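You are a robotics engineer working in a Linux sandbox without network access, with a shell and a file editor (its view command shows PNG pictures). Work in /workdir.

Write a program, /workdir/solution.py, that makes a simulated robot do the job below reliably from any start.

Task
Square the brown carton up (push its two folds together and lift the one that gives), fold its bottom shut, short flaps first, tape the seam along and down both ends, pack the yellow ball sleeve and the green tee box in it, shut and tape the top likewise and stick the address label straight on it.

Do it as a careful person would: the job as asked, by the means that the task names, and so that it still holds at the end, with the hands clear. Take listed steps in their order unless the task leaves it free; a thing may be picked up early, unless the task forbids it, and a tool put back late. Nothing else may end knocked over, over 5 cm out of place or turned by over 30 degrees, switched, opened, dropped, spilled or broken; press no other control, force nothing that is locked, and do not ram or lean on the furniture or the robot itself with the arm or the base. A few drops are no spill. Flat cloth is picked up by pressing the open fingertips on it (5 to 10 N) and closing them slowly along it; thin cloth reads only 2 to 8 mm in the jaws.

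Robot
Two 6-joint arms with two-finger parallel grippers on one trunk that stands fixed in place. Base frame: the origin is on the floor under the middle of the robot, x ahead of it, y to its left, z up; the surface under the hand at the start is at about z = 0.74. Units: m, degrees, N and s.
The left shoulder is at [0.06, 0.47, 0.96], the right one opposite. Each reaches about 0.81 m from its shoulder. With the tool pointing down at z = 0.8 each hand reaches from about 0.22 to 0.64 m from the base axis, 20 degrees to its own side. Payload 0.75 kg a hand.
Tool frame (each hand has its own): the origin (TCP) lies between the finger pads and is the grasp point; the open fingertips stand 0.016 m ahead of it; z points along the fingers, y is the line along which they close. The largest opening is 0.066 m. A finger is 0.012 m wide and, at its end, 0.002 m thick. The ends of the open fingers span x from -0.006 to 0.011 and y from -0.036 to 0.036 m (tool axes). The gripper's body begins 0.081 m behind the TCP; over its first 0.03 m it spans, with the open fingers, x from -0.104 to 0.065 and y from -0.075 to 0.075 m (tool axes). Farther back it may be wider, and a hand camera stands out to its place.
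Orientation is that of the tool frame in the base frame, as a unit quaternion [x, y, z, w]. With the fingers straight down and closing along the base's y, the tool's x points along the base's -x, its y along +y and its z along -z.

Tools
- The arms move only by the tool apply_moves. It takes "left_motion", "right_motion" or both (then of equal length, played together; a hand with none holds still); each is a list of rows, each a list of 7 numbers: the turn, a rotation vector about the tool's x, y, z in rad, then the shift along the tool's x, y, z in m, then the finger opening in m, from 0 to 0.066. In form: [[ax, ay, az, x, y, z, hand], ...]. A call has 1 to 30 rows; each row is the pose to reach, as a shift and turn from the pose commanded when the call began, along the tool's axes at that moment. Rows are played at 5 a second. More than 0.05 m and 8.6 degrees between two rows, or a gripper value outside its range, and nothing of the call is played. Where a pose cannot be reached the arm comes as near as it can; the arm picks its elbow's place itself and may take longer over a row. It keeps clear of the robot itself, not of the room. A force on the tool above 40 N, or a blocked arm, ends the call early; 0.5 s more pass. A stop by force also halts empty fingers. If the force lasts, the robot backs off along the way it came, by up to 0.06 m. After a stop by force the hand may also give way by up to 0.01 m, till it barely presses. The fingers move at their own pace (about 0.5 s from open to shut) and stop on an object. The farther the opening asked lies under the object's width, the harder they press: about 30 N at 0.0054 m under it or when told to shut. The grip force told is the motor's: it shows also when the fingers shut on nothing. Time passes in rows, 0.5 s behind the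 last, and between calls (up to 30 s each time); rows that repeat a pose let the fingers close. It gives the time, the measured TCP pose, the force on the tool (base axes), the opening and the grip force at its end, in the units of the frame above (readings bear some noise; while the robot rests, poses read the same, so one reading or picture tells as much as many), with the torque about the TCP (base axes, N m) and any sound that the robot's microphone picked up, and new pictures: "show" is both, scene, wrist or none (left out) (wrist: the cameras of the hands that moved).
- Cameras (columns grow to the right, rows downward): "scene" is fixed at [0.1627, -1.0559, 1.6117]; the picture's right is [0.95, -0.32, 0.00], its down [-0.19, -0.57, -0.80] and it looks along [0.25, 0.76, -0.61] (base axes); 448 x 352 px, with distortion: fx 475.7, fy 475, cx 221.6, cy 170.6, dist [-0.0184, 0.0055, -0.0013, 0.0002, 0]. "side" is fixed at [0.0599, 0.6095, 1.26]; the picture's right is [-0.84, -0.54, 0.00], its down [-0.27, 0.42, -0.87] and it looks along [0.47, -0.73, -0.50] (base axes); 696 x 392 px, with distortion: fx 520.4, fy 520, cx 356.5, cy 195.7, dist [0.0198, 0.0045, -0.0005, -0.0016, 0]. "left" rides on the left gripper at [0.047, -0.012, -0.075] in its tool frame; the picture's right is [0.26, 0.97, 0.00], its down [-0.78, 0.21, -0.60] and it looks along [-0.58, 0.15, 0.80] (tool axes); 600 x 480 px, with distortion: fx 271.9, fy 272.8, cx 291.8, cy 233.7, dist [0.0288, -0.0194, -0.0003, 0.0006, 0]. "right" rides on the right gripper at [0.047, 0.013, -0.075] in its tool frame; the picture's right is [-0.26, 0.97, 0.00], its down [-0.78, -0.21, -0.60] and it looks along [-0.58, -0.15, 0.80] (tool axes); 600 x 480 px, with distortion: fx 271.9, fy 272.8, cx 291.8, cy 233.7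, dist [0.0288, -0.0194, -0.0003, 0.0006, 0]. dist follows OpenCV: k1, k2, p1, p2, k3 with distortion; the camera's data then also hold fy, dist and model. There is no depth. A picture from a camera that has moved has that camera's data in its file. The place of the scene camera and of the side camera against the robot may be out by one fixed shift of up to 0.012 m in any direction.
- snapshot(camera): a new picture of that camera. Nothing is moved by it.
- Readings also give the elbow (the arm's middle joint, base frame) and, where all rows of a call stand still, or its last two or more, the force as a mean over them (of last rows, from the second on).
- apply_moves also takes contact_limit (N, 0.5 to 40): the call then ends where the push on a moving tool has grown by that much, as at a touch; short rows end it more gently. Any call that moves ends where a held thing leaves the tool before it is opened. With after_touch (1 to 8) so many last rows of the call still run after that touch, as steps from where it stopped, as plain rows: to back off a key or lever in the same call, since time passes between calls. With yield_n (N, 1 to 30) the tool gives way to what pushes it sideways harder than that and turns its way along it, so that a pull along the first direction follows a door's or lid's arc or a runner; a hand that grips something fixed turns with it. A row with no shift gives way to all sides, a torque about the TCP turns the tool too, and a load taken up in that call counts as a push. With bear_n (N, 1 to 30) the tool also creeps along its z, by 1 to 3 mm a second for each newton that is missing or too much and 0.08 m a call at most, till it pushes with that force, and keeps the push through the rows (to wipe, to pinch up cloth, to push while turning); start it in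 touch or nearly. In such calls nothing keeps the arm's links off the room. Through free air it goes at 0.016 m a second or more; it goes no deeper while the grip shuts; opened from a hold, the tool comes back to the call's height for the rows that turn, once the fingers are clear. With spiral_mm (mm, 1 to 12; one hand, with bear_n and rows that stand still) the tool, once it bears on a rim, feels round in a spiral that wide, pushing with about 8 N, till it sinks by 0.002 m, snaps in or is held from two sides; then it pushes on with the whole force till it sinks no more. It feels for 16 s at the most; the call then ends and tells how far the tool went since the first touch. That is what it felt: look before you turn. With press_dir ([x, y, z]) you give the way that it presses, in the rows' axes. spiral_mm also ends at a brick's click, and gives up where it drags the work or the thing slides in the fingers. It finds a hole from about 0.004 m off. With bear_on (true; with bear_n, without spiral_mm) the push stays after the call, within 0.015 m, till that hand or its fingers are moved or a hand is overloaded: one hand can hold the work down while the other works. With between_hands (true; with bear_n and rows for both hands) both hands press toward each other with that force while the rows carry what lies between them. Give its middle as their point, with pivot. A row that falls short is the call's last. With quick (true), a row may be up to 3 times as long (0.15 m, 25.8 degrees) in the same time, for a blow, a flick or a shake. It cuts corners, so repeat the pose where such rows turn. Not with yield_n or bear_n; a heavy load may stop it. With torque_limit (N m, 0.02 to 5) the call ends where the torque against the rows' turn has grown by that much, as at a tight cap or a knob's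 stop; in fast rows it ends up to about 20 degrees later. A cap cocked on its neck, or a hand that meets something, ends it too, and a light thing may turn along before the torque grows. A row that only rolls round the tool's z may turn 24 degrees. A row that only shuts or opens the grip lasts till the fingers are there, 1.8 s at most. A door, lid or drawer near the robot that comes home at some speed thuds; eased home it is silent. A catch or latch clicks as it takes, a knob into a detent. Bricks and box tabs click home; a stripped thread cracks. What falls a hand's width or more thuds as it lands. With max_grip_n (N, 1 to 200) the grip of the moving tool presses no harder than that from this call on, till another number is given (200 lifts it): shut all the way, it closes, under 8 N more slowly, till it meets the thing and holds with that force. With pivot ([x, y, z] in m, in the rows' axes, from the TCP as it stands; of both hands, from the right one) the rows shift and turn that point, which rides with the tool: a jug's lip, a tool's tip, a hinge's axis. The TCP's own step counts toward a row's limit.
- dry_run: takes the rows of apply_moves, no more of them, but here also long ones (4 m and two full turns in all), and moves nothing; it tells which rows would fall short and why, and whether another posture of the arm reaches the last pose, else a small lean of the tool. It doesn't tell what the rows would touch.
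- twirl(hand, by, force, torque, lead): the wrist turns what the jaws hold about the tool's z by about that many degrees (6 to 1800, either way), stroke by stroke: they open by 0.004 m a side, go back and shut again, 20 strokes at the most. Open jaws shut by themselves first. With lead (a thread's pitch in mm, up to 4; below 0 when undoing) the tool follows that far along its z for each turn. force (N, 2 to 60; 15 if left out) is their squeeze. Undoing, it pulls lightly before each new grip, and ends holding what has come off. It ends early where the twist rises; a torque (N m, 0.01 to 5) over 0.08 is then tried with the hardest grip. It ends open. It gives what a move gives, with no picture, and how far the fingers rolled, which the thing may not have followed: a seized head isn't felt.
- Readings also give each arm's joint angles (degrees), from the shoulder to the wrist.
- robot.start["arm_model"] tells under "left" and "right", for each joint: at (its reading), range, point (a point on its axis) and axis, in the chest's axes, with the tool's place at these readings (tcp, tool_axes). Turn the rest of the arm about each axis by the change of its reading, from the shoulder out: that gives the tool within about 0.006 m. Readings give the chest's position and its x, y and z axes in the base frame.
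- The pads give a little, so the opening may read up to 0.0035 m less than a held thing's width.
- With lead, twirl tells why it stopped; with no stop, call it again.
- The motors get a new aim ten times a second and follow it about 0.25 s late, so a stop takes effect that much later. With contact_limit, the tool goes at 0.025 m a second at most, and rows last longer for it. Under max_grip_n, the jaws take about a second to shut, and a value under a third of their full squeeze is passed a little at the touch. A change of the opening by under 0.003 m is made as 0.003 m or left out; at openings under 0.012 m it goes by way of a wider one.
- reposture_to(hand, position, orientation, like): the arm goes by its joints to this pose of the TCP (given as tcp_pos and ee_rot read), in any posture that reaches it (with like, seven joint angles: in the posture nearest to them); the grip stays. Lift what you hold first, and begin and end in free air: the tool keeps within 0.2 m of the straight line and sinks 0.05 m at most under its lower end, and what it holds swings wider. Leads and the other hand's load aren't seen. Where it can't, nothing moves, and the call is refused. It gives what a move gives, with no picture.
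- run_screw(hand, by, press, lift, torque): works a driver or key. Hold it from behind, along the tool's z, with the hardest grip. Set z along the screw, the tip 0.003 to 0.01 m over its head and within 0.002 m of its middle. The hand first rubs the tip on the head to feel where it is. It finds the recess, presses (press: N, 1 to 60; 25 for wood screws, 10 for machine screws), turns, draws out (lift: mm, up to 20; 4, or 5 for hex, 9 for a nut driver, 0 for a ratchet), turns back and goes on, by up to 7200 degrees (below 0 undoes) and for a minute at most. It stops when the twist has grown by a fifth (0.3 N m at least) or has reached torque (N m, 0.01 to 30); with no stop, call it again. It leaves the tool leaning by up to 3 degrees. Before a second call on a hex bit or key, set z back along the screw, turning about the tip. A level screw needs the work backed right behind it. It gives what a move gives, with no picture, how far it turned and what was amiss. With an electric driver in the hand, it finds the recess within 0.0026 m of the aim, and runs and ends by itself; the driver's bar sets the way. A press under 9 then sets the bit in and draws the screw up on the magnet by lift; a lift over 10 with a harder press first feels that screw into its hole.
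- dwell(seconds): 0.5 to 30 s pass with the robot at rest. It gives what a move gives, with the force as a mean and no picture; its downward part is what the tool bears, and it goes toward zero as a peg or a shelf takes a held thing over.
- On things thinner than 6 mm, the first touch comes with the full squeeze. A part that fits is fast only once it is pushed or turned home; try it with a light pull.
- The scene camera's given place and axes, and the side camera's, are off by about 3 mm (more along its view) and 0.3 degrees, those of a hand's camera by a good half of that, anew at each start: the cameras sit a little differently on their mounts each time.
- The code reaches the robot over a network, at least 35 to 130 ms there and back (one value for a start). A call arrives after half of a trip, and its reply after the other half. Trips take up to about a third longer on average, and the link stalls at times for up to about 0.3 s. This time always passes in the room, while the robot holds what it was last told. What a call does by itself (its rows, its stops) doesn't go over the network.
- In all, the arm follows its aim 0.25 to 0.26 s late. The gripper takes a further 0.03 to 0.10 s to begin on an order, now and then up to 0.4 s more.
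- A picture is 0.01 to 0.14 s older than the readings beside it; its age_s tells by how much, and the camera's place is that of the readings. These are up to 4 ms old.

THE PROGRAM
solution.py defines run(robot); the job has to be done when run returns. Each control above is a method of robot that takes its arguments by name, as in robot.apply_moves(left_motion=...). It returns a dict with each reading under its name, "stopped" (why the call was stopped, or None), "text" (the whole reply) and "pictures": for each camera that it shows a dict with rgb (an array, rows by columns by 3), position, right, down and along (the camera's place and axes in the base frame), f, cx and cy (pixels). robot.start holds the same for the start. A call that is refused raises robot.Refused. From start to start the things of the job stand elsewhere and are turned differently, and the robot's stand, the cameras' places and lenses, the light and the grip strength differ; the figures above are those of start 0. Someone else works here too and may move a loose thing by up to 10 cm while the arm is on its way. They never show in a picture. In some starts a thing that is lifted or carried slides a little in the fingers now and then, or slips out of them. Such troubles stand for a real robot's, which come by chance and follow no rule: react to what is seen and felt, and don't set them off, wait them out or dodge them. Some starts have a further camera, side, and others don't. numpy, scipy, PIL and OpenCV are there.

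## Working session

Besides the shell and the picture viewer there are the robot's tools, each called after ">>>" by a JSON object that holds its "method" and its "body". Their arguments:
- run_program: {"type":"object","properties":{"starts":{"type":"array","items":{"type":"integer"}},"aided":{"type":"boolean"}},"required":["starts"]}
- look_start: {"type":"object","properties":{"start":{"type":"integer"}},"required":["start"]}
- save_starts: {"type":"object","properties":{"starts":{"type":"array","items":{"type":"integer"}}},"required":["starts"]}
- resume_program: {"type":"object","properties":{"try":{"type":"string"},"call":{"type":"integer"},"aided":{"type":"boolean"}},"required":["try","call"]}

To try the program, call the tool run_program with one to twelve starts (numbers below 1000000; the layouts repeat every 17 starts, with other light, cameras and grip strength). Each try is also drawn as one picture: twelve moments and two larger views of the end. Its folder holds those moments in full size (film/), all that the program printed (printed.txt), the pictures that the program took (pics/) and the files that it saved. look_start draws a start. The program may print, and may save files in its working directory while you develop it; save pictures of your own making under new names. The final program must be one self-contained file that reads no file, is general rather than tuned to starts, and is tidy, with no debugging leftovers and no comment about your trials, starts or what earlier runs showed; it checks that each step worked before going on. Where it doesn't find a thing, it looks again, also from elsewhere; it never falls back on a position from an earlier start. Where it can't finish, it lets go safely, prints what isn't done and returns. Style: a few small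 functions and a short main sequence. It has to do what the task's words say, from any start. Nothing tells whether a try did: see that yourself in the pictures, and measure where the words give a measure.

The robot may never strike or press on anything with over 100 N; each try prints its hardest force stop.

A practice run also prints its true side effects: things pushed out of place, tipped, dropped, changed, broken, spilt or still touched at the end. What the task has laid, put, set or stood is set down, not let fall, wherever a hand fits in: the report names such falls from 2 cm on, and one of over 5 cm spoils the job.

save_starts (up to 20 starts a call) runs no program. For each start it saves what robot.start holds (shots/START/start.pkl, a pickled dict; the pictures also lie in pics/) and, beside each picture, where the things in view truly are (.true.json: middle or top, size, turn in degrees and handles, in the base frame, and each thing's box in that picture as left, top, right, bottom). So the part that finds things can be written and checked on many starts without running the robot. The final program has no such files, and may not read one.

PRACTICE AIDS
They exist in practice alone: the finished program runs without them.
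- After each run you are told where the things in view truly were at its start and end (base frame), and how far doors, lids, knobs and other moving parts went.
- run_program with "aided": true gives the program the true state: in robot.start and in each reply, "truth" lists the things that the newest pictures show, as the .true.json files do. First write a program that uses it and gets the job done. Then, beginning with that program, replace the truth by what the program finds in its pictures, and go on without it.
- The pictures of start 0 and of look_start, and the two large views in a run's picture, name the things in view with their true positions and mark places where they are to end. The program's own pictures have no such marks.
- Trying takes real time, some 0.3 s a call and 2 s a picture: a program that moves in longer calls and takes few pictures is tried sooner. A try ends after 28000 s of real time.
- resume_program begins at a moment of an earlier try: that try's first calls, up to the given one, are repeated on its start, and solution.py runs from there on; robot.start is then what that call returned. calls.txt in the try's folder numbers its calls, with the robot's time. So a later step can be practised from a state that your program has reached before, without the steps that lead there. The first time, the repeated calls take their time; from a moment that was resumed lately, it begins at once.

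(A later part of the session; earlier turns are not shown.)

```bash
cd /workdir/new; cat c_motion.py
```

```text
# ---------------------------------------------------------------- the robot

FURNITURE = [block([0, -2, 0], [2, 2, TABLE]), block([-0.3, -0.6, 0], [0.19, 0.6, 0.83])]


class Arm:
    """One arm. The robot reckons by the `nominal` chain; true poses come from `chain`, which is the `calibrated` one,
    shifted by what the hand's camera last saw."""

    def __init__(self, rig, side):
        self.rig, self.side, self.camera = rig, side, None
        self.chain = self.calibrated = self.nominal = Chain(side)
        self.held = self.in_hand = self.taken = self.origin = None
        self.grip = OPEN
        self.halt()

    def halt(self):
        """Take the place where the arm is as the one that it was sent to."""
        self.goal, self.way = self.q, np.zeros(6)
        self.push = self.pushed = np.zeros(3)
        self.sent = self.command(self.goal, self.way, self.push)

    @property
    def q(self):
        return np.radians(np.delete(self.rig.last[f"{self.side}_joint angles"], 2))

    @property
    def other(self):
        return self.rig.arms[self.side == "left"]

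    @property
    def width(self):
        return self.rig.last[f"{self.side}_width"]

    @property
    def tcp(self):
        return self.chain.forward(self.q)

    @property
    def aim(self):
        return self.chain.forward(self.goal)

    def take(self, thing):
        """From now on the thing goes with the hand."""
        self.held, self.origin, thing.floor = thing, thing.T, None
        self.in_hand = inv(self.tcp) @ thing.T
        self.taken = self.in_hand[:3, :3]

    def leave(self, T, floor=TABLE):
        """The thing that was held now rests about at T."""
        self.held.T, self.held.floor = T, floor
        self.held.grounded()
        self.held = None

    def body(self, q):
        elbow, wrist, T = self.chain.places(q)
        return carried(T, PALM) + [limb(elbow, wrist)]

    def front(self, q):
        load = carried(self.in_hand, self.held.parts()) if self.held else []
        return carried(self.chain.forward(q), fingers(self.width) + load)

    def facing(self, q):
        """From 1, if a heavy load is face up at these joint angles, to -1 if it is face down."""
        return (self.chain.forward(q) @ self.in_hand)[2, 2] if self.held and self.held.mass else 1

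    def obstacles(self, but=None):
        other = self.other
        return self.rig.furniture + self.rig.boxes(but, self.held) + other.body(other.goal) + other.front(other.goal)

    def command(self, q, way, push):
        """The pose to ask for, so that the arm gets to these joint angles in spite of sag and friction."""
        return self.nominal.forward(q - self.chain.lag(q, way, self.held.mass if self.held else 0, push))

    def plan(self, poses):
        """For each pose the joint angles, the way in which each joint last moved, and the command."""
        qs, way, plan = self.chain.follow(self.goal, poses), self.way, []
        if qs is None:
            raise Failed(f"the {self.side} hand cannot follow its path")
        for before, q, push in zip([self.goal] + qs, qs, np.linspace(self.pushed, self.push, len(qs) + 1)[1:]):
            way = np.clip(way + (q - before) / 0.003, -1, 1)
            plan.append((q, way, self.command(q, way, push)))
        return plan

    def move(self, *goals, grip=None, step=0.025, **options):
        return self.rig.play({self: steps(self.aim, goals, step, 6)}, grip, **options)

    def shift(self, by, **options):
        return self.move(moved(self.aim, by), **options)

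    def jaws(self, width, force=200):
        self.move(self.aim, self.aim, grip=width, max_grip_n=force)

    def grasp(self, T, force, least, most):
        """Go to T and shut the jaws there, on something of a thickness within these bounds."""
        self.move(T, step=0.012)
        self.jaws(0, force)
        if not least <= self.width <= most:
            raise Failed(f"the {self.side} hand missed its hold")

    def let_go(self, width=0.035):
        self.push = np.zeros(3)
        self.jaws(width)
        ways = [moved(backed(self.aim, back), up * Z) for back, up in ((0.06, 0), (0.06, 0.02), (0.04, 0.04), (0, 0.06))]
        self.move(next((T for T in ways if self.chain.follow(self.goal, [blend(self.aim, T, 0.5), T])), self.aim), step=0.015)

    def lift_off(self):
        self.push = np.zeros(3)
        self.move(moved(self.aim, 0.015 * Z), backed(moved(self.aim, 0.015 * Z), 0.04), step=0.008)

    def press(self, force, T):
        """Press with this force on what lies about at T; gives how far off it turned out to be."""
        self.push, offset = force, np.zeros(3)
        for _ in range(6):
            self.move(moved(T, offset), moved(T, offset), step=0.005)
            sunk = (self.tcp - self.aim)[:3, 3] @ unit(force)
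            offset = offset + sunk * unit(force)
            if abs(sunk) < 0.0015:
                return offset
        raise Failed(f"the {self.side} hand found nothing to press on")

    def repose(self, q):
        """Go to these joint angles by the joints."""
        way = np.sign(q - self.goal)
        T = self.command(q, way, self.push)
        try:
            reply = self.rig.robot.reposture_to(hand=self.side, position=T[:3, 3].tolist(), like=np.insert(np.degrees(q), 2, 0).tolist(),
                                                orientation=Rotation.from_matrix(T[:3, :3]).as_quat().tolist())
        except self.rig.robot.Refused:
            if np.abs(q - self.goal).max() < 0.1:
                raise Failed(f"the {self.side} arm finds no way") from None
            self.repose((self.goal + q) / 2)
            return self.repose(q)
        self.sent, self.goal, self.way, self.pushed = T, q, way, self.push
        if self.rig.note(reply):
            raise Failed(f"the {self.side} arm was stopped on its way")

    def route(self, q):
        """Joint angles to pass on the way to q, round whatever is in the way, and without overturning the load."""
        boxes, facing = self.obstacles(), min(0, self.facing(self.goal), self.facing(q)) - 0.15
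        ends = [(end, gap(self.body(end) + self.front(end), boxes) - 0.002) for end in (self.goal, q)]

        def clear(a, b):
            share = 0.0
            while True:
                here = a + (b - a) * min(share, 1)
                room = gap(self.body(here) + self.front(here), boxes)
                if room < min(0.03, *[least + 0.07 * travelled(here, end) for end, least in ends]) or self.facing(here) < facing:
                    return False
                if share >= 1:
                    return True
                share += max(0.025, room) / (travelled(a, b) + 1e-9)

        def shortened(path):
            k = next(k for k in range(len(path) - 1, 0, -1) if k == 1 or clear(path[0], path[k]))
            return path[:1] + (shortened(path[k:]) if k < len(path) - 1 else path[k:])

        trees, routes = ([[self.goal]], [[q]]), []
        for turn in range(3000):
            grown, other = trees[turn % 2], trees[1 - turn % 2]
            path = grown[RANDOM.integers(len(grown))]
            if turn:
                step = RANDOM.uniform(0.1, 0.9) * RANDOM.normal([0, -0.3, -0.1, 0, 0, 0], [0.5, 0.3, 0.3, 0.7, 0.7, 0.7])
                via = np.clip(path[-1] + step, LOWEST + [0, 0.9, 0.85, 0.1, 0.1, 0.1], HIGHEST - [0, 0.1, 0.5, 0.1, 0.1, 0.1])
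                if not clear(via, path[-1]):
                    continue
                path = path + [via]
                grown.append(path)
            rest = min(other, key=lambda branch: travelled(branch[-1], path[-1]))
            if clear(path[-1], rest[-1]):
                routes.append(shortened(rest + path[::-1] if turn % 2 else path + rest[::-1]))
                if not turn or len(routes) == 6:
                    break
        if not routes:
            raise Failed(f"the {self.side} arm finds no free way")
        return min(routes, key=lambda route: sum(map(travelled, route, route[1:])))[1:]

    def travel(self, q):
        self.chain = self.calibrated
        for via in self.route(q):
            for between in np.linspace(self.goal, via, int(np.abs(via - self.goal).max() / 1.3) + 2)[1:]:
                self.repose(between)

    def choose(self, path, options=((),), work=None, boxes=None, dislike=None, margin=0.012):
        """The option whose path(*option) is easiest and clearest: its cost, itself and its first joint angles.

        The hand keeps clear of the boxes; the fingers and what they hold keep clear of all things but the `work`."""
        boxes, others, best = boxes or self.obstacles(), self.rig.boxes(work, self.held), (np.inf, None, None)
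        ways = [(cost + 0.05 * travelled(self.goal, qs[0]) + (dislike(*option) if dislike else 0), option, qs)
                for option in options for cost, qs in self.chain.postures(path(*option))]
        for cost, option, qs in sorted(ways, key=lambda way: way[0]):
            if cost >= best[0]:
                break
            room = min(gap([box for q in qs for box in self.body(q)], boxes),
                       gap([box for q in qs for box in self.front(q)], others))
            cost += 2 * lacking(room, margin)
            if cost < best[0] and room > -0.004:
                best = cost, option, qs[0]
        return best

    def begin(self, path, options=((),), work=None, width=None, look=True, **rules):
        """Go to the start of the best path and give its option; choose anew if the work is seen to be elsewhere."""
        options = list(options)
        if width is not None and width != self.grip:
            self.jaws(width)
        for _ in range(4):
            _, option, q = self.choose(path, options, work, **rules)
            if option is None:
                raise Failed(f"the {self.side} hand has no room for its work")
            self.travel(q)
            if not (work and look):
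                return option
            if self.rig.locate(work) < 0.015:
                self.move(path(*option)[0])
                return option
        raise Failed(f"the {work.name} does not stay in place")

    def watch(self, thing, around=80):
        """Go out of the way, to where the hand's camera looks at a thing from about this far round on its own side."""
        def path(azimuth, lean, away):
            toward = heading(SIGN[self.side] * azimuth)
            R = axes(tilt(toward, lean), x=-toward)
            return [pose(thing.T[:3, 3] - R @ at(self.camera.mount, away * unit([0, -0.25, 1])), R)]

        self.begin(path, product(range(-20, 121, 20), (0, 15, 30, 45), (0.42, 0.52, 0.65, 0.8)), margin=0.05,
                   dislike=lambda azimuth, lean, away: abs(azimuth - around) / 100 + abs(lean - 15) / 200 + 3 * away)


class Rig:
    """Both arms, the cameras, and what is known of the room."""

    def __init__(self, robot):
        self.robot, self.last = robot, robot.start
        self.furniture, self.things = FURNITURE, []
        self.arms = self.left, self.right = Arm(self, "left"), Arm(self, "right")
        self.cameras = []
        for name, picture in robot.start["pictures"].items():
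            arm, T = dict(zip(SIDES, self.arms)).get(name), pose(picture["position"], axes(picture["along"], x=picture["right"]))
            self.cameras.append(Camera(name, picture, inv(arm.tcp) @ T if arm else T, arm))
            if arm:
                arm.camera = self.cameras[-1]

    def boxes(self, *but):
        return [box for thing in self.things if thing not in but for box in thing.boxes()]

    def note(self, reply):
        """Take in the robot's reply; gives why it stopped, if it did. A stop takes the push off both arms."""
        self.last, stopped = reply, reply.get("stopped") or ""
        for arm in self.arms:
            if stopped:
                arm.halt()
            if arm.held:
                arm.held.T = arm.tcp @ arm.in_hand
                if f"({arm.side} hand): the held thing left" in stopped:
                    arm.leave(pose(arm.held.T[:3, 3], arm.origin[:3, :3]))
        return stopped

    def heard(self, sound):
        return any(line.startswith("heard") and sound in line for line in self.last["text"].splitlines())

    def rows(self, paths, grip):
        """Plans for paths of equal length, with their steps split to the size that a row may have."""
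        rows = {arm: [] for arm in paths}
        widths = {arm: np.broadcast_to(arm.grip if grip is None else grip, len(path)) for arm, path in paths.items()}
        for k, step in enumerate(zip(*[arm.plan(path) for arm, path in paths.items()])):
            before = [rows[arm][-1][2] if k else arm.sent for arm in paths]
            n = max(len(steps(A, [B], 0.048, 8.3)) for A, (_, _, B) in zip(before, step))
            for arm, A, (q, way, B) in zip(paths, before, step):
                rows[arm] += [(q, way, blend(A, B, (i + 1) / n), widths[arm][k]) for i in range(n)]
        return rows

    def play(self, paths, grip=None, **options):
        """Play the arms' paths together; tells whether a touch that was asked for ended them."""
        rows = self.rows(paths, grip)
        for first in range(0, max(map(len, rows.values())), 30):
            batch = {arm: rows[arm][first:first + 30] for arm in paths}
            motions = {f"{arm.side}_motion": [[*rotvec(inv(arm.sent) @ T), *(inv(arm.sent) @ T)[:3, 3], float(width)]
                                              for _, _, T, width in batch[arm]] for arm in paths}
            reply = self.robot.apply_moves(**motions, **options)
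            for arm in paths:
                (arm.goal, arm.way, arm.sent, arm.grip), arm.pushed = batch[arm][-1], arm.push
            stopped, short = self.note(reply), [arm for arm in paths if f"{arm.side} hand out of reach" in reply["text"]]
            for arm in short:
                arm.halt()
                arm.repose(arm.goal)
            if stopped and "contact_limit" in options and "held thing left" not in stopped:
                return True
            if short or stopped:
                raise Failed(f"a move ended early ({stopped or 'out of reach'})")
        return False

    def together(self, *stages, arms=None, step=0.025, turn=6.0):
        """Move the hands together through stages, each with a pose for either hand."""
        paths = {arm: [arm.aim] for arm in arms or self.arms}
        for stage in stages:
            n = max(len(steps(path[-1], [T], step, turn)) for path, T in zip(paths.values(), stage))
            for path, T in zip(paths.values(), stage):
                path += [blend(path[-1], T, (k + 1) / n) for k in range(n)]
        self.play({arm: path[1:] for arm, path in paths.items()})

    def view(self, camera):
        parts = []
        for arm in self.arms:
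            parts += carried(arm.tcp, fingers(arm.width))
            if arm is not camera.arm:
                parts += arm.body(arm.q) + [limb(SHOULDER[arm.side], arm.chain.places(arm.q)[0])]
        return View(camera, camera.arm.tcp @ camera.mount if camera.arm else camera.mount).without(parts)

    def shoot(self, view):
        return view.develop(self.robot.snapshot(camera=view.camera.name)["pictures"][view.camera.name])

    def views(self, points):
        """New pictures from the cameras that have some of the points in view."""
        self.note(self.robot.dwell(seconds=0.5))
        return [self.shoot(view) for view in map(self.view, self.cameras) if view.sees(points).mean() > 0.15]

    def locate(self, *things, reach=(0.12, 0.12, 0.5), guises=()):
        """Bring the poses of things, and those of the hands, up to date; gives how far off the first thing was."""
        views, before = self.views(scatter(things[0].looks(), 60)), corners(things[0].boxes())
        holding = [arm for arm in self.arms if arm.held in things]
        for arm in holding:
            arm.held.T = swivelled(views, arm.held, arm.tcp, self.boxes(arm.held))
        for view, shifted in zip(views, sight(views, things, self.boxes(*things), reach, guises=guises)):
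            if view.camera.arm:
                view.camera.arm.chain = view.camera.arm.chain.shifted((shifted.T - view.T)[:3, 3])
        for arm in holding:
            arm.in_hand = inv(arm.tcp) @ arm.held.T
        return np.linalg.norm(corners(things[0].boxes()) - before, axis=1).max()

    def redder(self, points, beside):
        """The share of the points that the cameras show redder than the points beside them."""
        votes = np.zeros(len(points))
        for view in self.views(points):
            free = (first_hit(self.boxes(), view.T[:3, 3], points - view.T[:3, 3]) > 1) & view.sees(points) & view.sees(beside)
            votes += free * np.clip(np.subtract(*sample(view.tint[..., 0], view.project([points, beside]))) - 0.06, -0.06, 0.06)
        return np.mean(votes > 0)
```

```bash
cd /workdir/new; cat d_things.py
```

```text
# ---------------------------------------------------------------- the things of the job

BROWN = Colour((0.21, 0.3, -0.55), (0.11, 0.16, 0.8), (1, 1, 0))
YELLOW = Colour((0.02, 1.1, -0.35), (0.15, 0.55, 1), (0, 0.5, 0))
GREEN = Colour((-0.53, 0.26, -0.85), (0.35, 0.28, 1.2), (-1, 0, 0))
RUST = Colour((0.7, 0.4, -0.8), (0.55, 0.8, 1), (0.5, 0.2, 0))
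RED = Colour((1.1, 0.15, -0.9), (0.5, 0.4, 1), (1, 0, 0))
SLATE = Colour((-0.06, -0.11, -1.0), (0.1, 0.12, 0.7), (0, 0, -0.5))
WHITE = Colour((0, -0.02, 0.2), (0.08, 0.1, 0.5), (-0.5, -0.5, 0.4))
LENGTH, WIDTH, HEIGHT, FLAP, CARD = 0.21, 0.15, 0.101, 0.0755, 0.003
TOP = HEIGHT / 2 + CARD
LABEL = np.array([0.095, 0.06, 0.0004])
ROLL, ROLLER, ROLLER_RADIUS = np.array([0.036, 0.008, -0.001]), np.array([0.1415, -0.0505, 0]), 0.012

# How far a thing may be from where it is thought to be: three shifts, three turns, a carton's skew and four folds.
SLIDING = np.r_[0.02, 0.02, 0, 0, 0, 0.2, np.zeros(5)]
RACKING = SLIDING + np.r_[np.zeros(6), 8, np.zeros(4)]
FLAPPING = RACKING + np.r_[np.zeros(7), [6] * 4]
HELD = np.r_[[0.005] * 3, [0.06] * 3, np.zeros(5)]


class Thing:
    """Something made of boxes, told by the colour of all but the `dull` ones and by `marks`, each a colour and boxes.

    No outline shows against its `vague` boxes. Unless it is held, it rests at the height `floor`."""

    def __init__(self, name, colour, boxes, dull=(), marks=(), vague=(), mass=0.0):
        self.name, self.colour, self.bright, self.dull, self.marks = name, colour, list(boxes), list(dull), marks
        self.T, self.floor, self.spread, self.vague, self.mass = np.eye(4), TABLE, SLIDING, vague, mass

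    def parts(self):
        return self.bright + self.dull

    def boxes(self):
        return carried(self.T, self.parts())

    def looks(self):
        return carried(self.T, self.bright)

    def patches(self):
        return [(self.colour, self.looks()), *[(colour, carried(self.T, boxes)) for colour, boxes in self.marks]]

    def grounded(self):
        if self.floor:
            self.T = moved(self.T, (self.floor - corners(self.boxes())[:, 2].min()) * Z)
        return self

    def placed(self, T, **changes):
        """A copy of it at another pose."""
        other = copy.copy(self)
        vars(other).update(changes, T=T)
        return other.grounded()

    def become(self, other):
        vars(self).update(vars(other))

    def guises(self):
        """Copies of it in the other states in which a mishap may leave it."""
        return []

    def varied(self, x, **changes):
        return self.placed(swung(moved(self.T, x[:3]), turned(x[3:6])), **changes)


def standing(x, y):
    return pose([x, y, TABLE], axes(Z, x=Y))


class Carton(Thing):
    """Its frame has x along the seam and z toward the upper flaps. Sides 0 and 1 are its ends (+x, -x), 2 and 3 its
    long sides (+y, -y). `skew` is the angle between its walls; a flap's fold is 0 when open and 90 when shut."""

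    def __init__(self):
        super().__init__("carton", BROWN, [])
        self.T, self.skew, self.upper, self.lower = pose(R=axes(-X, x=Y)), 2.0, np.zeros(4), np.zeros(4)

    def wall(self, side):
        """A frame at the middle of a wall's inner face, with x along it and y inward."""
        across = heading(self.skew)
        middle = (LENGTH * X, -LENGTH * X, WIDTH * across, -WIDTH * across)[side] / 2
        return pose(middle, rot(Z, (self.skew, self.skew + 180, 180, 0)[side]))

    def crease(self, side, fold=0.0, up=1):
        """A flap's frame, with x along its crease, z toward its end and y to its inner side."""
        return self.wall(side) @ pose(up * (HEIGHT / 2 - 0.004 * (side < 2)) * Z, rot(Y, 90 - 90 * up) @ rot(X, -fold))

    def flap(self, side, fold=None):
        """An upper flap's frame in the room."""
        return self.T @ self.crease(side, self.upper[side] if fold is None else fold)

    def parts(self, but=None):
        out = []
        for side, half in enumerate((WIDTH / 2, WIDTH / 2, LENGTH / 2, LENGTH / 2)):
            flap = [block([0.004 * (side < 2) - half, -CARD, 0], [half - 0.004 * (side < 2), 0, FLAP])]
            out += carried(self.wall(side), [block([-half, -CARD, -HEIGHT / 2], [half, 0, HEIGHT / 2])])
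            out += carried(self.crease(side, self.lower[side], -1), flap)
            out += carried(self.crease(side, self.upper[side]), flap * (side != but))
        return out

    def looks(self):
        return self.boxes()

    def varied(self, x):
        return super().varied(x, skew=self.skew + x[6], upper=self.upper + x[7:])

    def guises(self):
        if self.lower.any() or self.upper.max() > 12:
            return []
        lying = [self.placed(pose(self.T[:3, 3], axes(-X, x=Y)), skew=skew, upper=np.zeros(4)) for skew in (2.0, 45.0, 80.0)]
        return lying + [self.placed(standing(*self.T[:2, 3]), skew=skew) for skew in (80.0, 100.0)]

    def skewed(self, skew):
        """A copy with another skew, with side 2 where it is."""
        return self.placed(self.T @ pose(WIDTH / 2 * (heading(self.skew) - heading(skew))), skew=skew)


class Cuboid(Thing):
    def __init__(self, name, colour, *size):
        super().__init__(name, colour, [(np.eye(4), np.array(size) / 2)])

    def guises(self):
        return [self.placed(self.T, bright=[(T, half[[0, 2, 1]]) for T, half in self.bright])]


class Gun(Thing):
    """Its frame has x from the handle to the head and z up, while it lies on its plate as it should."""

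    def __init__(self):
        roll = [(pose(ROLL, rot(Z, a)), np.array([0.0505, 0.0135, 0.0235])) for a in range(0, 180, 30)]
        handle, head = block([-0.1515, -0.0275, -0.014], [-0.027, -0.0075, 0.013]), block([0.06, -0.063, -0.029], [0.154, -0.02, 0.029])
        tape, plate = (pose([0.11, 0, 0], rot(Z, -48)), np.array([0.057, 0.002, 0.025])), block([-0.039, -0.045, -0.029], [0.08, 0.016, -0.025])
        super().__init__("tape gun", RUST, [handle, *roll], [head], [(RED, [handle])], [head, tape, plate], mass=0.45)

    def guises(self):
        return [self.placed(pose(self.T[:3, 3], rot(Z, bearing(self.T[:, 0])) @ rot(Y, -pitch) @ rot(X, roll)))
                for pitch, roll in ((0, 0), (4.3, 180), (21, -90), (7, 90))]


def label_feeder():
    """Its frame is that of the label on it, with x from the label's free end to its far end."""
    body, back = (block([x, -0.059, -0.075], [0.095, 0.059, -0.001]) for x in (-0.013, 0.05))
    sides = [block([-0.013, k * 0.033, -0.04], [0.05, k * 0.059, -0.001]) for k in (1, -1)]
    return Thing("label feeder", WHITE, [(np.eye(4), LABEL / 2)], [body], [(SLATE, [back]), (SLATE, sides)])


def refine(views, things, others, slack):
    """The views, shifted by about `slack` at most, and the things, varied, so that they fit; and the share that does."""
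    def scene(x):
        changes, shifts = np.split(x, [len(SLIDING) * len(things)])
        return ([view.posed(moved(view.T, shift)) for view, shift in zip(views, shifts.reshape(-1, 3))],
                [thing.varied(change) for thing, change in zip(things, np.split(changes, len(things)))])

    spread = np.concatenate([thing.spread if thing.floor else HELD for thing in things] + [np.full(3 * len(views), slack)])
    x, share = fit(scene, np.zeros(len(spread)), spread, others)
    return *scene(x), share


def swivelled(views, thing, tcp, others):
    """About the pose in which a held thing is seen, as it may have swivelled between the pads."""
    def share(T):
        return refine(views, [thing.placed(T)], others, 0.003)[2]

    poses = [tcp @ pose(R=rot(Y, a)) @ inv(tcp) @ thing.T for a in range(-30, 31, 6)]
    return thing.T if share(thing.T) > 0.8 else max(poses, key=share)


def sight(views, things, others, reach, slack=0.003, guises=()):
    """Fit the things to the views; gives the shifted views. If need be, the first thing is searched for within `reach`,
    also in other guises."""
    shifted, seen, share = refine(views, things, others, slack)
    for guess in [things[0], *guises, things[0], things[0]]:
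        if share > (0.92 if guises else 0.8):
            break
        change = search([view.without(others if reach[0] > 0.2 else []) for view in views], guess.patches(), guess.T[:3, 3], reach)
        second = refine(views, [guess.placed(change @ guess.T), *things[1:]], others, slack)
        if second[2] > share + (0.05 if guess is things[0] else 0.1):
            shifted, seen, share = second
        elif min(share, second[2]) > 0.7 and not guises:
            break
    if share < 0.55:
        raise Failed(f"the {things[0].name} is not to be seen")
    for thing, better in zip(things, seen):
        thing.become(better)
    return shifted


# ---------------------------------------------------------------- looking round

SURVEY = {"left": [[0, 4, 77, 20, 105, 7], [10, 12, 112, 86, 57, 0], [60, -16, 146, 36, -27, 126], [70, 15, 69, -20, 62, 86],
                   [56, 48, 37, -30, 56, -64], [70, 31, 48, -25, 76, -122], [58, 12, 84, -21, 68, -93],
                   [20, 28, 100, -86, -57, -143], [50, 18, 128, 55, -48, -149], [39, 9, 132, -73, -43, 129],
                   [70, 21, 104, 83, -37, 52]],
          "right": [[-9, -13, 98, -13, 77, -114], [-11, 2, 95, 37, 72, -60], [68, -35, 139, -57, 59, -25],
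                    [90, 16, 87, -64, 95, -88], [53, 46, 42, -51, 88, -56], [71, 20, 72, -34, 69, -149],
                    [48, -12, 109, -22, 63, -133], [66, 10, 132, 87, -63, 129], [9, 0, 141, -91, -58, 92],
                    [55, -14, 147, 86, -23, -140], [35, 13, 101, 42, 29, 153]]}
MID_TABLE = np.array([0.55, -0.1, TABLE])
UNSEEN = [block([0.2, -1, 0.7], [1, 1, 0.83]), block([0.62, -0.6, 0.7], [1, 0.3, 1.02])]


def grid(xs, ys, z=TABLE):
    return np.array([[x, y, z] for x in xs for y in ys])


def survey(rig):
    """Views from all round, each with the joint readings at which it was taken."""
    def shot(camera):
        rig.note(rig.robot.dwell(seconds=0.5))
        return rig.shoot(rig.view(camera)), camera.arm and camera.arm.q

    shots = []
    for arm in rig.arms:
        arm.travel(HOME)
    for arm in rig.arms:
        for q in SURVEY[arm.side]:
            arm.travel(np.radians(q + RANDOM.uniform(-2, 2, 6)))
            shots.append(shot(arm.camera))
        arm.travel(HOME)
    return shots + [shot(camera) for camera in rig.cameras]


class Calibration:
    """Finds the arms' and the cameras' errors from the shots of a survey."""

    def __init__(self, rig, shots):
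        self.rig, self.shots, self.matches = rig, shots, Matches([view for view, _ in shots])
        arm = [0.045] * 6 + [0.003] * 3 + [0.006, 0.006, 0] + [0.002] * 2
        mounts = [np.array([3, 3, 5, 5, 5, 5]) * (0.0006 if camera.arm else 0.001) for camera in rig.cameras]
        self.spread = np.concatenate([arm, arm, [0.007] * 3, *mounts])
        self.x = np.zeros(len(self.spread))

    def chains(self, x):
        return {arm: Chain(arm.side, error) for arm, error in zip(self.rig.arms, (x[:14], x[14:28]))}

    def mounts(self, x):
        return {camera: moved(camera.mount @ pose(error[:3], turned(error[3:])), x[28:31] * (not camera.arm))
                for camera, error in zip(self.rig.cameras, x[31:len(self.x)].reshape(-1, 6))}

    def views(self, x):
        chains, mounts = self.chains(x), self.mounts(x)
        return [view.posed((chains[view.camera.arm].forward(q) if view.camera.arm else np.eye(4)) @ mounts[view.camera])
                for view, q in self.shots]

    def roughly(self):
        """Make the views agree on their features."""
        for scale in (40, 28, 20, 14, 10, 7, 5, 3, 2, 1.5, 1, 1):
            self.x = solve(lambda x: self.matches.misses(self.views(x)), self.x, self.spread, scale)
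        if len(self.matches.places(self.views(self.x))) < 300:
            raise Failed("the pictures have too little in common to calibrate the arms")
        return self.views(self.x)

    def finely(self, things):
        """Make them agree also on the outlines of things that lie on the table, and hand the result to the rig."""
        def scene(x):
            slid = zip(things, np.split(x[len(self.x):], len(things)))
            return self.views(x), [thing.varied(shift) for thing, shift in slid]

        spread = np.r_[self.spread, np.tile(SLIDING, len(things))]
        x, _ = fit(scene, np.r_[self.x, np.zeros(len(spread) - len(self.x))], spread, [], (6, 4, 3), self.matches.misses)
        views, chains, mounts = self.views(x), self.chains(x), self.mounts(x)
        for arm in chains:
            arm.chain = arm.calibrated = chains[arm]
        for camera in mounts:
            camera.mount = mounts[camera]
        return views


def balance(camera, views):
    """Learn in which tint a camera shows the table."""
    top, own = grid(np.arange(0.36, 0.7, 0.01), np.arange(-0.6, 0.3, 0.01)), [v for v in views if v.camera is camera]
    tints = np.vstack([sample(view.tint, view.project(top))[view.sees(top)] for view in own])
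    cast = np.median(tints[tints[:, 2] >= np.median(tints[:, 2])], 0)
    camera.white = camera.white + cast
    for view in own:
        view.tint -= cast


def anywhere(views, thing):
    """Find a thing, wherever on the table it lies."""
    thing = thing.placed(pose(MID_TABLE, thing.T[:3, :3]))
    sight(views, [thing], [], (0.35, 0.8, np.pi), slack=0)
    return thing


def table_edge(views, lines):
    """Of lines of points at the table's height, the one that all the views show as an edge."""
    def sharpness(view):
        pixels, brightness = view.project(lines), view.tint[..., 2]
        out = unit(np.gradient(pixels, axis=1) @ [[0, -1], [1, 0]] + 1e-9)
        near, far = (np.abs(sample(brightness, pixels + k * out) - sample(brightness, pixels - k * out)) for k in (1.5, 5))
        return (np.minimum(near, np.minimum(far, 0.08)) * view.sees(lines)).sum(1)

    return lines[np.argmax(sum(map(sharpness, views)))]


def table_corner(views, things):
    """Where the table's near edge and its left end meet."""
    views = [view.without([box for thing in things for box in thing.boxes()]) for view in views]
    x, y, _ = np.array([thing.T[:3, 3] for thing in things]).T
    xs, ys = np.arange(0.2, x.min(), 0.002), np.arange(y.max() + 0.04, 0.9, 0.002)
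    near = table_edge(views, np.array([grid([x], np.arange(-0.5, 0.25, 0.01)) for x in xs]))[0, 0]
    return near, table_edge(views, np.array([grid(near + np.arange(0.02, 0.4, 0.01), [y]) for y in ys]))[0, 1]


def clutter(points):
    """A box, turned and leaning as they do, round the features that stand over the table."""
    points = points[np.all((points > [0.5, -0.8, 0.83]) & (points < [1.1, 0.6, 1.15]), 1)]
    _, cell, counts = np.unique(np.round(points / 0.02), axis=0, return_inverse=True, return_counts=True)
    solid = points[counts[cell.ravel()] >= 4]
    if len(solid) < 100:
        return UNSEEN[1:]
    R = axes(np.linalg.eigh(np.cov(solid.T))[1][:, 0], y=Z)
    feet = solid - (solid[:, 2:] - TABLE) * R[:, 1] / R[2, 1]
    low, high = np.percentile(np.vstack([solid, feet]) @ R, [0.5, 99.5], axis=0)
    return carried(pose(R=R), [block(low - [0.04, 0, 0.005], high + [0.04, 0.04, 0.005])])


def look_round(rig):
    """Calibrate the arms and the cameras, and find the things, the table's edges and what else stands about."""
    rig.furniture = FURNITURE + UNSEEN
    calibration = Calibration(rig, survey(rig))
    views = calibration.roughly()
    for camera in rig.cameras:
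        balance(camera, views)
    things = [anywhere(views, thing) for thing in (
        Carton(), Cuboid("ball sleeve", YELLOW, 0.135, 0.046, 0.046), Cuboid("tee box", GREEN, 0.095, 0.05, 0.03))]
    views = calibration.finely(things)
    things = [anywhere(views, thing) for thing in [*things, label_feeder(), Gun()]]
    rig.carton, rig.sleeve, rig.tees, rig.feeder, rig.gun = rig.things = things
    if rig.carton.T[1, 0] < 0:
        rig.carton.T = swung(rig.carton.T, rot(Z, 180))
    rig.near_edge, rig.left_end = table_corner(views, things)
    rig.furniture = FURNITURE + clutter(calibration.matches.places(views))
```

```bash
cd /workdir; ls runs | tail -12; cat lg.sh; W=210 ./lg.sh 104_start54 | head -70
```

```text
100_start44
101_start44
102_start44
103_start44
104_start54
104_start56
104_start57
104_start60
104_start61
104_start65
104_start67
105_start57
#!/bin/bash
# lg.sh RUN [from-pattern]: compact log
for d in /workdir/runs/$1*; do echo "--- $(basename $d)"; sed -n "/${2:-.}/,\$p" $d/log.txt | sed -E 's/ (sc|ri|le|si)( (sc|ri|le|si))* d=/ d=/; s/ \[-?[0-2] -?[0-2] -?[0-2]\] \[-?[0-2] -?[0-2] -?[0-2]\]//; s/ +/ /g; s/-0\b/0/g; s/ carton / /' | cut -c1-${W:-190}; done
--- 104_start54
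edges 0.302 0.402 clutter ['[727 -350 743 975 27 1028]'] [0.08, 0.91, 0.15, 0.9, 0.1, 0.86, 0.08, 0.76, 0.76, 0.05, 1.0, 0.1, 0.99, 0.05, 0.89, 0.05, 0.94]
 [539 -274 746] 110 err [1 -1 0] 1 w2
 ball sleeve [394 51 763] 102 err [2 2 0] -1 tilt 0
 tee box [510 65 755] 39 err [2 2 0] 0 tilt 0
 label feeder [614 78 815] -8 err [1 1 0] 0 tilt 0
 tape gun [560 -550 769] 25 err [0 1 0] 1 tilt 0
== 1 clear the bench #108 t=158 cpu=44
== 2 park ball sleeve #109 t=189 cpu=76
 #115 see park/pick ball sleeve 1.0 d=0 [393 51] 102 err [1 2 0] -1 tilt 0
 l park/pick cost 0.07 [0.0, 0.0, 180.0, 0.02] [ 51 44 64 0 72 -25]
 #118 grasp l park/pick w=45.0 f=13
 l park/put_down cost 0.06 [] [17 23 90 0 66 19]
 #127 see clear_bench/park ball sleeve 1.0 d=2 [490 342] -180 err [1 3 0] 0 tilt 0
== 3 park tee box #128 t=213 cpu=80
 #132 see park/pick tee box 1.0 d=2 [511 64] 39 err [3 1 0] 0 tilt 0
 r park/pick cost 1.11 [0.5, 45.0, 0.0, 0.02] [ 54 51 67 -31 20 38]
 #135 grasp r park/pick w=48.5 f=14
 r park/put_down cost 0.59 [] [ 60 47 64 39 35 -59]
 #146 see clear_bench/park tee box 1.0 d=4 [337 161] 89 err [2 2 0] -1 tilt 0
 #152 see park/pick tee box 0.95 d=0 [336 161] 89 err [1 2 0] -1 tilt 0
 l park/pick cost 0.05 [0.0, 0.0, 180.0, 0.02] [ 48 24 104 0 52 -40]
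 #155 grasp l park/pick w=48.5 f=14
 l park/put_down cost 0.07 [] [24 42 62 0 77 26]
 #165 see clear_bench/park tee box 0.99 d=1 [550 249] -180 err [2 1 0] 0 tilt 0
places [410 -40] [410 30] [440 -95] 110 [490 342] -180 [550 249] -180
== 4 square #167 t=263 cpu=85
 #174 see slide/drag 0.97 d=3 [539 -275] 109 sk 2 err [2 -1 0] 0 w2
 r slide/drag cost 0.24 [0, 0, 0, 90] [ 23 41 72 -2 66 -67]
 #176 press r slide/drag [0 0 0] [-5. -4. 12.]
 #183 see slide/drag 0.99 d=64 [521 -238] 108 sk 2 err [1 0 0] 0 w2
 #190 see slide/drag 0.97 d=1 [522 -239] 108 sk 2 err [1 -1 0] 0 w2
 r slide/drag cost 0.17 [0, 0, 0, 135] [ 28 41 73 -2 66 -108]
 #192 press r slide/drag [0 0 -1] [-2. 0. 11.]
 #199 see slide/drag 0.98 d=31 [477 -154] 115 sk 2 err [2 0 0] 0 w2
 #208 see slide/drag 0.95 d=0 [476 -154] 115 sk 2 err [2 0 0] 0 w2
 r slide/drag cost 0.24 [0, 0, 0, -45] [38 42 71 -2 67 83]
 #210 press r slide/drag [0 0 1] [-6. -5. 13.]
 #217 see slide/drag 0.99 d=11 [447 -97] 116 sk 2 err [1 0 0] 0 w2
 #226 see square/push_folds 0.99 d=1 [448 -97] 116 sk 2 err [2 1 0] 0 w2
 l square/push_folds cost 0.26 [0, 0, -1] [ 47 26 121 -50 -15 -52]
 #236 see square/push_folds 0.99 d=2 [447 -98] 116 sk 2 err [2 -1 0] 0 w2
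 r square/push_folds cost 0.35 [] [ 9 49 68 35 79 -120]
 #238 press l square/push_folds [0 0 1] [-7. 10. 13.]
 #239 press r square/push_folds [0 0 0] [-10. -2. 9.]
 #244 STOP push/together stopped in row 1 (right hand): the arm was blocked (hand on something outside); the commanded pose is now the 
Beginning a step anew, as a move ended early (stopped in row 1 (right hand): the arm was blocked (hand on something outside); the commanded pose is now the measured one).
 #256 see 0.94 d=4 [447 -102] 116 sk 2 err [2 -1 0] 0 w2
 #266 see square/push_folds 0.94 d=1 [446 -101] 116 sk 2 err [2 0 0] 0 w2
 l square/push_folds cost 0.25 [0, 0, -1] [ 48 26 120 -49 -15 -52]
 #274 see square/push_folds 0.99 d=1 [446 -102] 115 sk 2 err [2 0 0] -1 w2
 r square/push_folds cost 0.35 [] [ 8 49 68 35 79 -120]
 #276 press l square/push_folds [0 0 1] [-7. 10. 15.]
 #277 press r square/push_folds [0 0 1] [-12. -4. 10.]
 #300 LOST square/overbend [0.33, 0.1, 0.32, 0.21] sc ri le si err [1 3 0] -1 w2
 l square/overbend cost 0.07 [] [ 51 18 90 12 39 -19]
Beginning a step anew, as the is not to be seen.
 #311 see 0.41 0.41 0.99 d=213 [447 -104] 116 sk 2 err [2 0 0] 0 w2
 #321 see square/push_folds 0.95 d=0 [447 -104] 116 sk 2 err [2 1 0] 0 w2
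 l square/push_folds cost 0.27 [0, 0, -1] [ 48 26 120 -50 -15 -51]
 #329 see square/push_folds 0.99 d=1 [447 -104] 115 sk 2 err [2 0 0] -1 w2
 r square/push_folds cost 0.36 [] [ 8 49 68 34 79 -121]
 #331 press l square/push_folds [0 0 -1] [-5. 6. 9.]
 #332 press r square/push_folds [0 0 0] [-12. -2. 8.]
 #338 STOP push/together stopped in row 3 (right hand): the arm was blocked; the commanded pose is now the measured one
Beginning a step anew, as a move ended early (stopped in row 3 (right hand): the arm was blocked; the commanded pose is now the measured one).
 #350 see 0.94 d=4 [446 -107] 115 sk 2 err [2 -1 0] 0 w2
 #360 see square/push_folds 0.95 d=1 [445 -106] 115 sk 2 err [1 0 0] 0 w2
 l square/push_folds cost 0.26 [0, 0, -1] [ 48 27 120 -51 -15 -50]
 #368 see square/push_folds 0.99 d=1 [445 -106] 115 sk 2 err [2 0 0] 0 w2
```

```bash
cd /workdir/new; cat a_geom.py; cat rp.py
```

```text
"""Set up a flat carton, pack it, tape it and label it, with two arms and their cameras.

Lengths are in metres and angles in degrees, but joint angles and rotation vectors are in radians.
A pose is a 4 x 4 matrix in the base frame. A box is a pair of a pose and three half sizes.
"""
import copy
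from contextlib import contextmanager, suppress
from functools import partial
from itertools import combinations, product

import cv2
import numpy as np
from scipy.spatial.transform import Rotation

X, Y, Z = np.eye(3)
TABLE = 0.74
RANDOM = np.random.default_rng(0)


class Failed(Exception):
    """A step that did not work out."""


@contextmanager
def supposing(owner, **changes):
    """Plan for a while as if these attributes had other values."""
    before = {name: getattr(owner, name) for name in changes}
    vars(owner).update(changes)
    yield
    vars(owner).update(before)


# ---------------------------------------------------------------- geometry

def unit(v):
    return np.asarray(v, float) / np.linalg.norm(v, axis=-1, keepdims=True)


def turned(rotation_vector):
    return cv2.Rodrigues(np.asarray(rotation_vector, float))[0]


def rot(axis, degrees):
    return turned(unit(axis) * np.radians(degrees))


def rotvec(R):
    return Rotation.from_matrix(R[:3, :3]).as_rotvec()


def heading(degrees):
    return rot(Z, degrees) @ X


def bearing(v):
    return np.degrees(np.arctan2(v[1], v[0]))


def tilt(toward, degrees):
    """Straight down, but leaning toward a level direction."""
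    return unit(toward) * np.sin(np.radians(degrees)) - Z * np.cos(np.radians(degrees))


def axes(z, x=None, y=None):
    """The rotation with this z axis and, as nearly as may be, this x or y axis."""
    z = unit(z)
    y = unit(np.cross(z, x) if y is None else y - z * np.dot(y, z))
    return np.column_stack([np.cross(y, z), y, z])


def pose(position=(0, 0, 0), R=np.eye(3)):
    T = np.eye(4)
    T[:3, :3], T[:3, 3] = R, position
    return T


def inv(T):
    return pose(-T[:3, :3].T @ T[:3, 3], T[:3, :3].T)


def at(T, points):
    return np.asarray(points, float) @ T[:3, :3].T + T[:3, 3]


def moved(T, shift):
    return pose(T[:3, 3] + shift, T[:3, :3])


def swung(T, R):
    return pose(T[:3, 3], R @ T[:3, :3])


def distance(A, B):
    return np.linalg.norm(A[:3, 3] - B[:3, 3])


def angle(A, B):
    return np.degrees(np.arccos(np.clip(((A[:3, :3] * B[:3, :3]).sum() - 1) / 2, -1, 1)))


def blend(A, B, share):
    return pose((1 - share) * A[:3, 3] + share * B[:3, 3], A[:3, :3] @ turned(share * rotvec(inv(A) @ B)))


def steps(A, goals, step, turn):
    """Poses that lead from A through the goals, at most this far apart."""
    out = []
    for B in goals:
        n = int(np.ceil(max(distance(A, B) / step, angle(A, B) / turn, 1)))
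        out += [blend(A, B, (k + 1) / n) for k in range(n)]
        A = B
    return out


def block(corner, opposite):
    return pose((np.array(corner) + opposite) / 2), np.abs(np.array(opposite) - corner) / 2


def carried(T, boxes):
    return [(T @ B, half) for B, half in boxes]


def stacked(boxes):
    return [np.array(part) for part in zip(*boxes)]


def place(boxes, owner, local):
    """Points in the boxes, each given by its box's index and by coordinates from -1 to 1."""
    T, half = stacked(boxes)
    return np.einsum("nij,nj->ni", T[owner, :3, :3], local * half[owner]) + T[owner, :3, 3]


def corners(boxes):
    signs = np.array(list(product((-1, 1), repeat=3)))
    return place(boxes, np.repeat(np.arange(len(boxes)), 8), np.tile(signs, (len(boxes), 1)))


def gap(these, those):
    """How far apart two lists of boxes are at least, up to 0.1; below 0 where they overlap."""
    if not those:
        return 0.1
    (A, half_a), (B, half_b) = stacked(these), stacked(those)
    between = np.einsum("aij,abi->abj", A[:, :3, :3], B[None, :, :3, 3] - A[:, None, :3, 3])
    outside = np.linalg.norm(np.maximum(np.abs(between) - half_a[:, None], 0), axis=2)
    a, b = np.nonzero(outside - np.linalg.norm(half_b, axis=1) < 0.1)
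    R = np.einsum("nij,nik->nkj", A[a, :3, :3], B[b, :3, :3])
    ways = np.concatenate([np.broadcast_to(np.eye(3), R.shape), R, *[np.cross(e, R) for e in np.eye(3)]], 1)
    ways = ways / (np.linalg.norm(ways, axis=2, keepdims=True) + 1e-9)
    apart = (np.abs(ways @ between[a, b, :, None]) - np.abs(ways) @ half_a[a, :, None]
             - np.abs(ways @ R.transpose(0, 2, 1)) @ half_b[b, :, None])
    return np.where(np.abs(ways).max(2) > 0.5, apart[..., 0], -1).max(1).min(initial=0.1)


def lacking(room, wanted):
    """A cost for having less room than is wanted."""
    return (max(wanted - room, 0) / wanted) ** 2


def first_hit(boxes, origin, rays):
    """How far along each ray the nearest of the boxes lies; inf where there is none."""
    nearest = np.full(len(rays), np.inf)
    for T, half in boxes:
        start, way = at(inv(T), origin), rays @ T[:3, :3] + 1e-12
        a, b = (-half - start) / way, (half - start) / way
        enter, leave = np.minimum(a, b).max(1), np.maximum(a, b).min(1)
        nearest = np.where((0 < enter) & (enter < leave), np.minimum(nearest, enter), nearest)
    return nearest


# ---------------------------------------------------------------- kinematics

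SIDES = ("left", "right")
SIGN = {"left": -1.0, "right": 1.0}
SHOULDER = {"left": np.array([0.06, 0.47, 0.96]), "right": np.array([0.06, -0.47, 0.96])}
LOWEST, HIGHEST = np.radians([[-175, -104, 2, -175, -105, -175], [175, 70, 178, 175, 126, 175]])
HOME = np.radians([15, -5, 90, 0, 85, 0])
HAND, OPEN = 0.2, 0.066
PALM = [block([-0.022, -0.075, -0.072], [0.022, 0.075, -0.1]), block([0.022, -0.03, -0.073], [0.065, 0.03, -0.1]),
        block([-0.115, -0.035, -0.09], [-0.04, 0.035, -0.137]), block([-0.03, -0.03, -0.1], [0.03, 0.03, -0.22])]


def tool(tip, z, x=None, y=None):
    """The tool pose that has its fingertips at this point."""
    R = axes(z, x, y)
    return pose(tip - 0.016 * R[:, 2], R)


def backed(T, by):
    return T @ pose(-by * Z)


class Chain:
    """An arm's geometry. `error` holds its joints' offsets, its base's shift and turn, and its links' excess lengths."""

    def __init__(self, side, error=np.zeros(14)):
        self.signs, self.offset = np.array([SIGN[side], 1, 1, SIGN[side], 1, SIGN[side]]), error[:6]
        self.base = pose(SHOULDER[side] + error[6:9], turned(error[9:12]))
        self.upper_arm, self.forearm = np.array([0.0595, 0, 0.3 + error[12]]), 0.3 + error[13]

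    def shifted(self, by):
        other = copy.copy(self)
        other.base = moved(self.base, by)
        return other

    def places(self, q):
        """The elbow's place, the wrist's place and the tool's pose at these joint readings."""
        a = self.signs * (q + self.offset)
        R = self.base[:3, :3] @ turned(a[0] * Z) @ turned(a[1] * Y)
        elbow = self.base[:3, 3] + R @ self.upper_arm
        R = R @ turned(a[2] * Y)
        wrist = elbow + self.forearm * R[:, 2]
        R = R @ turned(a[3] * Z) @ turned(a[4] * Y) @ turned(a[5] * Z)
        return elbow, wrist, pose(wrist + HAND * R[:, 2], R)

    def forward(self, q):
        return self.places(q)[2]

    def solutions(self, T):
        """All joint readings, with the elbow up, that give this tool pose."""
        T = inv(self.base) @ T
        reach, upper, fore = T[:3, 3] - HAND * T[:3, 2], np.linalg.norm(self.upper_arm), self.forearm
        cosine = (reach @ reach - upper ** 2 - fore ** 2) / (2 * upper * fore)
        if abs(cosine) > 1:
            return []
        bend, yaw, crook = np.arccos(cosine), np.arctan2(reach[1], reach[0]), np.arcsin(self.upper_arm[0] / upper)
        lift = np.arctan2(np.hypot(*reach[:2]), reach[2]) - np.arctan2(fore * np.sin(bend), upper + fore * cosine)
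        M = (turned(yaw * Z) @ turned((lift + bend) * Y)).T @ T[:3, :3]
        both = [[yaw, lift - crook, bend + crook, np.arctan2(k * M[1, 2], k * M[0, 2]),
                 k * np.arccos(np.clip(M[2, 2], -1, 1)), np.arctan2(k * M[2, 1], -k * M[2, 0])] for k in (1, -1)]
        return [q for q in self.signs * both - self.offset if np.all(LOWEST <= q) and np.all(q <= HIGHEST)]

    def follow(self, q, poses):
        """The joint readings that lead on from q through the poses, or None."""
        qs = [q]
        for T in poses:
            near = [q for q in self.solutions(T) if np.abs(q - qs[-1]).max() < 0.9]
            if not near:
                return None
            qs.append(near[0])
        return qs[1:]

    def postures(self, path):
        """The ways in which the arm can follow a path: how awkward each is, and its joint readings."""
        if not all(map(self.solutions, path)):
            return
        poses = steps(path[0], path, 0.025, 10)
        for qs in filter(None, [self.follow(first, poses) for first in self.solutions(path[0])]):
            room = np.minimum(qs - LOWEST, HIGHEST - qs).min(0) - [0, 0, 0.2, 0, 0, 0]
            tight = np.maximum(0.35 - np.r_[room, np.abs(qs)[:, 4].min()], 0)
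            if room.min() > 0.1:
                yield 20 * tight @ tight + 0.03 * np.abs(qs)[:, [3, 5]].max(0).sum(), qs

    def lag(self, q, way, load, push):
        """How far each joint rests from its command: last moved that way, with a load in kg, pushing with a force."""
        def work(q):
            elbow, wrist, T = self.places(q)
            weight = 9.8 * (1.1 * elbow[2] + 0.9 * wrist[2] + 0.9 * (T[2, 3] - 0.09 * T[2, 2]))
            return np.array([weight, T[:3, 3] @ (push + 9.8 * load * Z)])

        own, outer = (work(q) - [work(q + 1e-4 * u) for u in np.eye(6)]).T / 1e-4
        friction = [0.1, 0.12, 0.2, 0.22, 0.22, 0.2] + np.abs(own) * [0, 0.06, 0.055, 0, 0, 0]
        sag = own * [0, 0.106, 0.105, 0.5, 0.33, 0] + outer * [0.72, 0.17, 0.17, 0.55, 0.4, 0.5]
        return np.radians(sag - way * friction)


def travelled(a, b):
    """How far a part of the arm may move between two sets of joint angles."""
    return np.abs(b - a) @ [0.6, 0.6, 0.45, 0.22, 0.22, 0.15]


def fingers(width):
    sections = (0.01, 0.006, 0.016, -0.005), (0.018, 0.015, -0.005, -0.03), (0.026, 0.024, -0.03, -0.072)
    return [block([-x, k * width / 2, front], [x, k * (width / 2 + y), back])
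            for k in (1, -1) for x, y, front, back in sections]


def limb(a, b):
    R = axes(b - a, y=np.cross(b - a, Z + 1e-3 * X))
    return pose((a + b) / 2, R), np.array([0.03, 0.03, np.linalg.norm(b - a) / 2 + 0.02])
"""Replay helpers: loc(run, call) gives the rig before that locate and its views."""
import glob, pickle, os, json, builtins
os.makedirs('/tmp/rp', exist_ok=True); os.chdir('/tmp/rp')
for f in sorted(glob.glob('/workdir/new/[a-f]_*.py')) + ['/workdir/new/h.py']: exec(compile(open(f).read(), f, 'exec'))
print = builtins.print
def rundir(run): return glob.glob(f'/workdir/runs/{run}*')[0]
def pic_of(d, call):
    """The picture that call number `call` returned."""
    calls = [l.split() for l in open(d + '/calls.txt')]; snaps = [int(c[0]) for c in calls if c[-1] == 'snapshot']
    fs = sorted([f for f in glob.glob(d + '/pics/*.png') if '/000_' not in f], key=lambda f: int(os.path.basename(f).split('_')[0]))
    return fs[snaps.index(call) - len(snaps)]
def loc(run, call):
    d = rundir(run); c, snaps, blob, truth, last = next(l for l in pickle.load(open(d + '/locs.pkl', 'rb')) if l[0] == call)
    objs, (things, k) = restore(blob); rig = objs['rig']; rig.note(last); H.truth, H.calls, H.rig = truth, c, rig
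    return rig, [shot(rig, pic_of(d, s)) for s in snaps if s <= call], things, k
def shot(rig, f):
    cam = next(c for c in rig.cameras if f.endswith('_' + c.name + '.png'))
    if cam.arm:
        j = json.load(open(f[:-3] + 'json')); T = pose(j['position'], axes(j['along'], x=j['right'])) @ inv(cam.mount)
        q = min(cam.arm.nominal.solutions(T), key=lambda q: np.abs(q - cam.arm.q).sum(), default=cam.arm.q)
        if np.abs(q - cam.arm.q).max() > 0.1: rig.last = dict(rig.last, **{cam.name + '_joint angles': np.insert(np.degrees(q), 2, 0)})
    return rig.view(cam).develop({'rgb': cv2.imread(f)[..., ::-1].copy()})
def draw(views, things, others=(), out='/workdir/v/a.png', scale=1.0, cols=2):
    ims = []
    for v in views:
        im = v.rgb.copy(); im[v.free == 0] //= 2
        for t in things:
            hiding = list(others) + [b for o in things if o is not t for b in o.boxes()]
            owner, local, px, out_ = outline(v, t, hiding)
            if len(owner):
                found, clear = seek_edges(v, t.colour, px, out_, 3); good = clear & (np.abs(((found - px) * out_).sum(1)) < 2.5)
                for p, g in zip(px, good): cv2.circle(im, tuple(np.int32(p)), 1, (0, 255, 0) if g else (255, 0, 255), -1)
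        im = cv2.resize(im, None, fx=scale, fy=scale); pad = np.zeros((int(480 * scale), int(700 * scale), 3), np.uint8); pad[:im.shape[0], :im.shape[1]] = im; ims.append(pad)
    ims += [0 * ims[0]] * (-len(ims) % cols)
    cv2.imwrite(out, np.vstack([np.hstack(ims[k:k + cols]) for k in range(0, len(ims), cols)])[..., ::-1])
```

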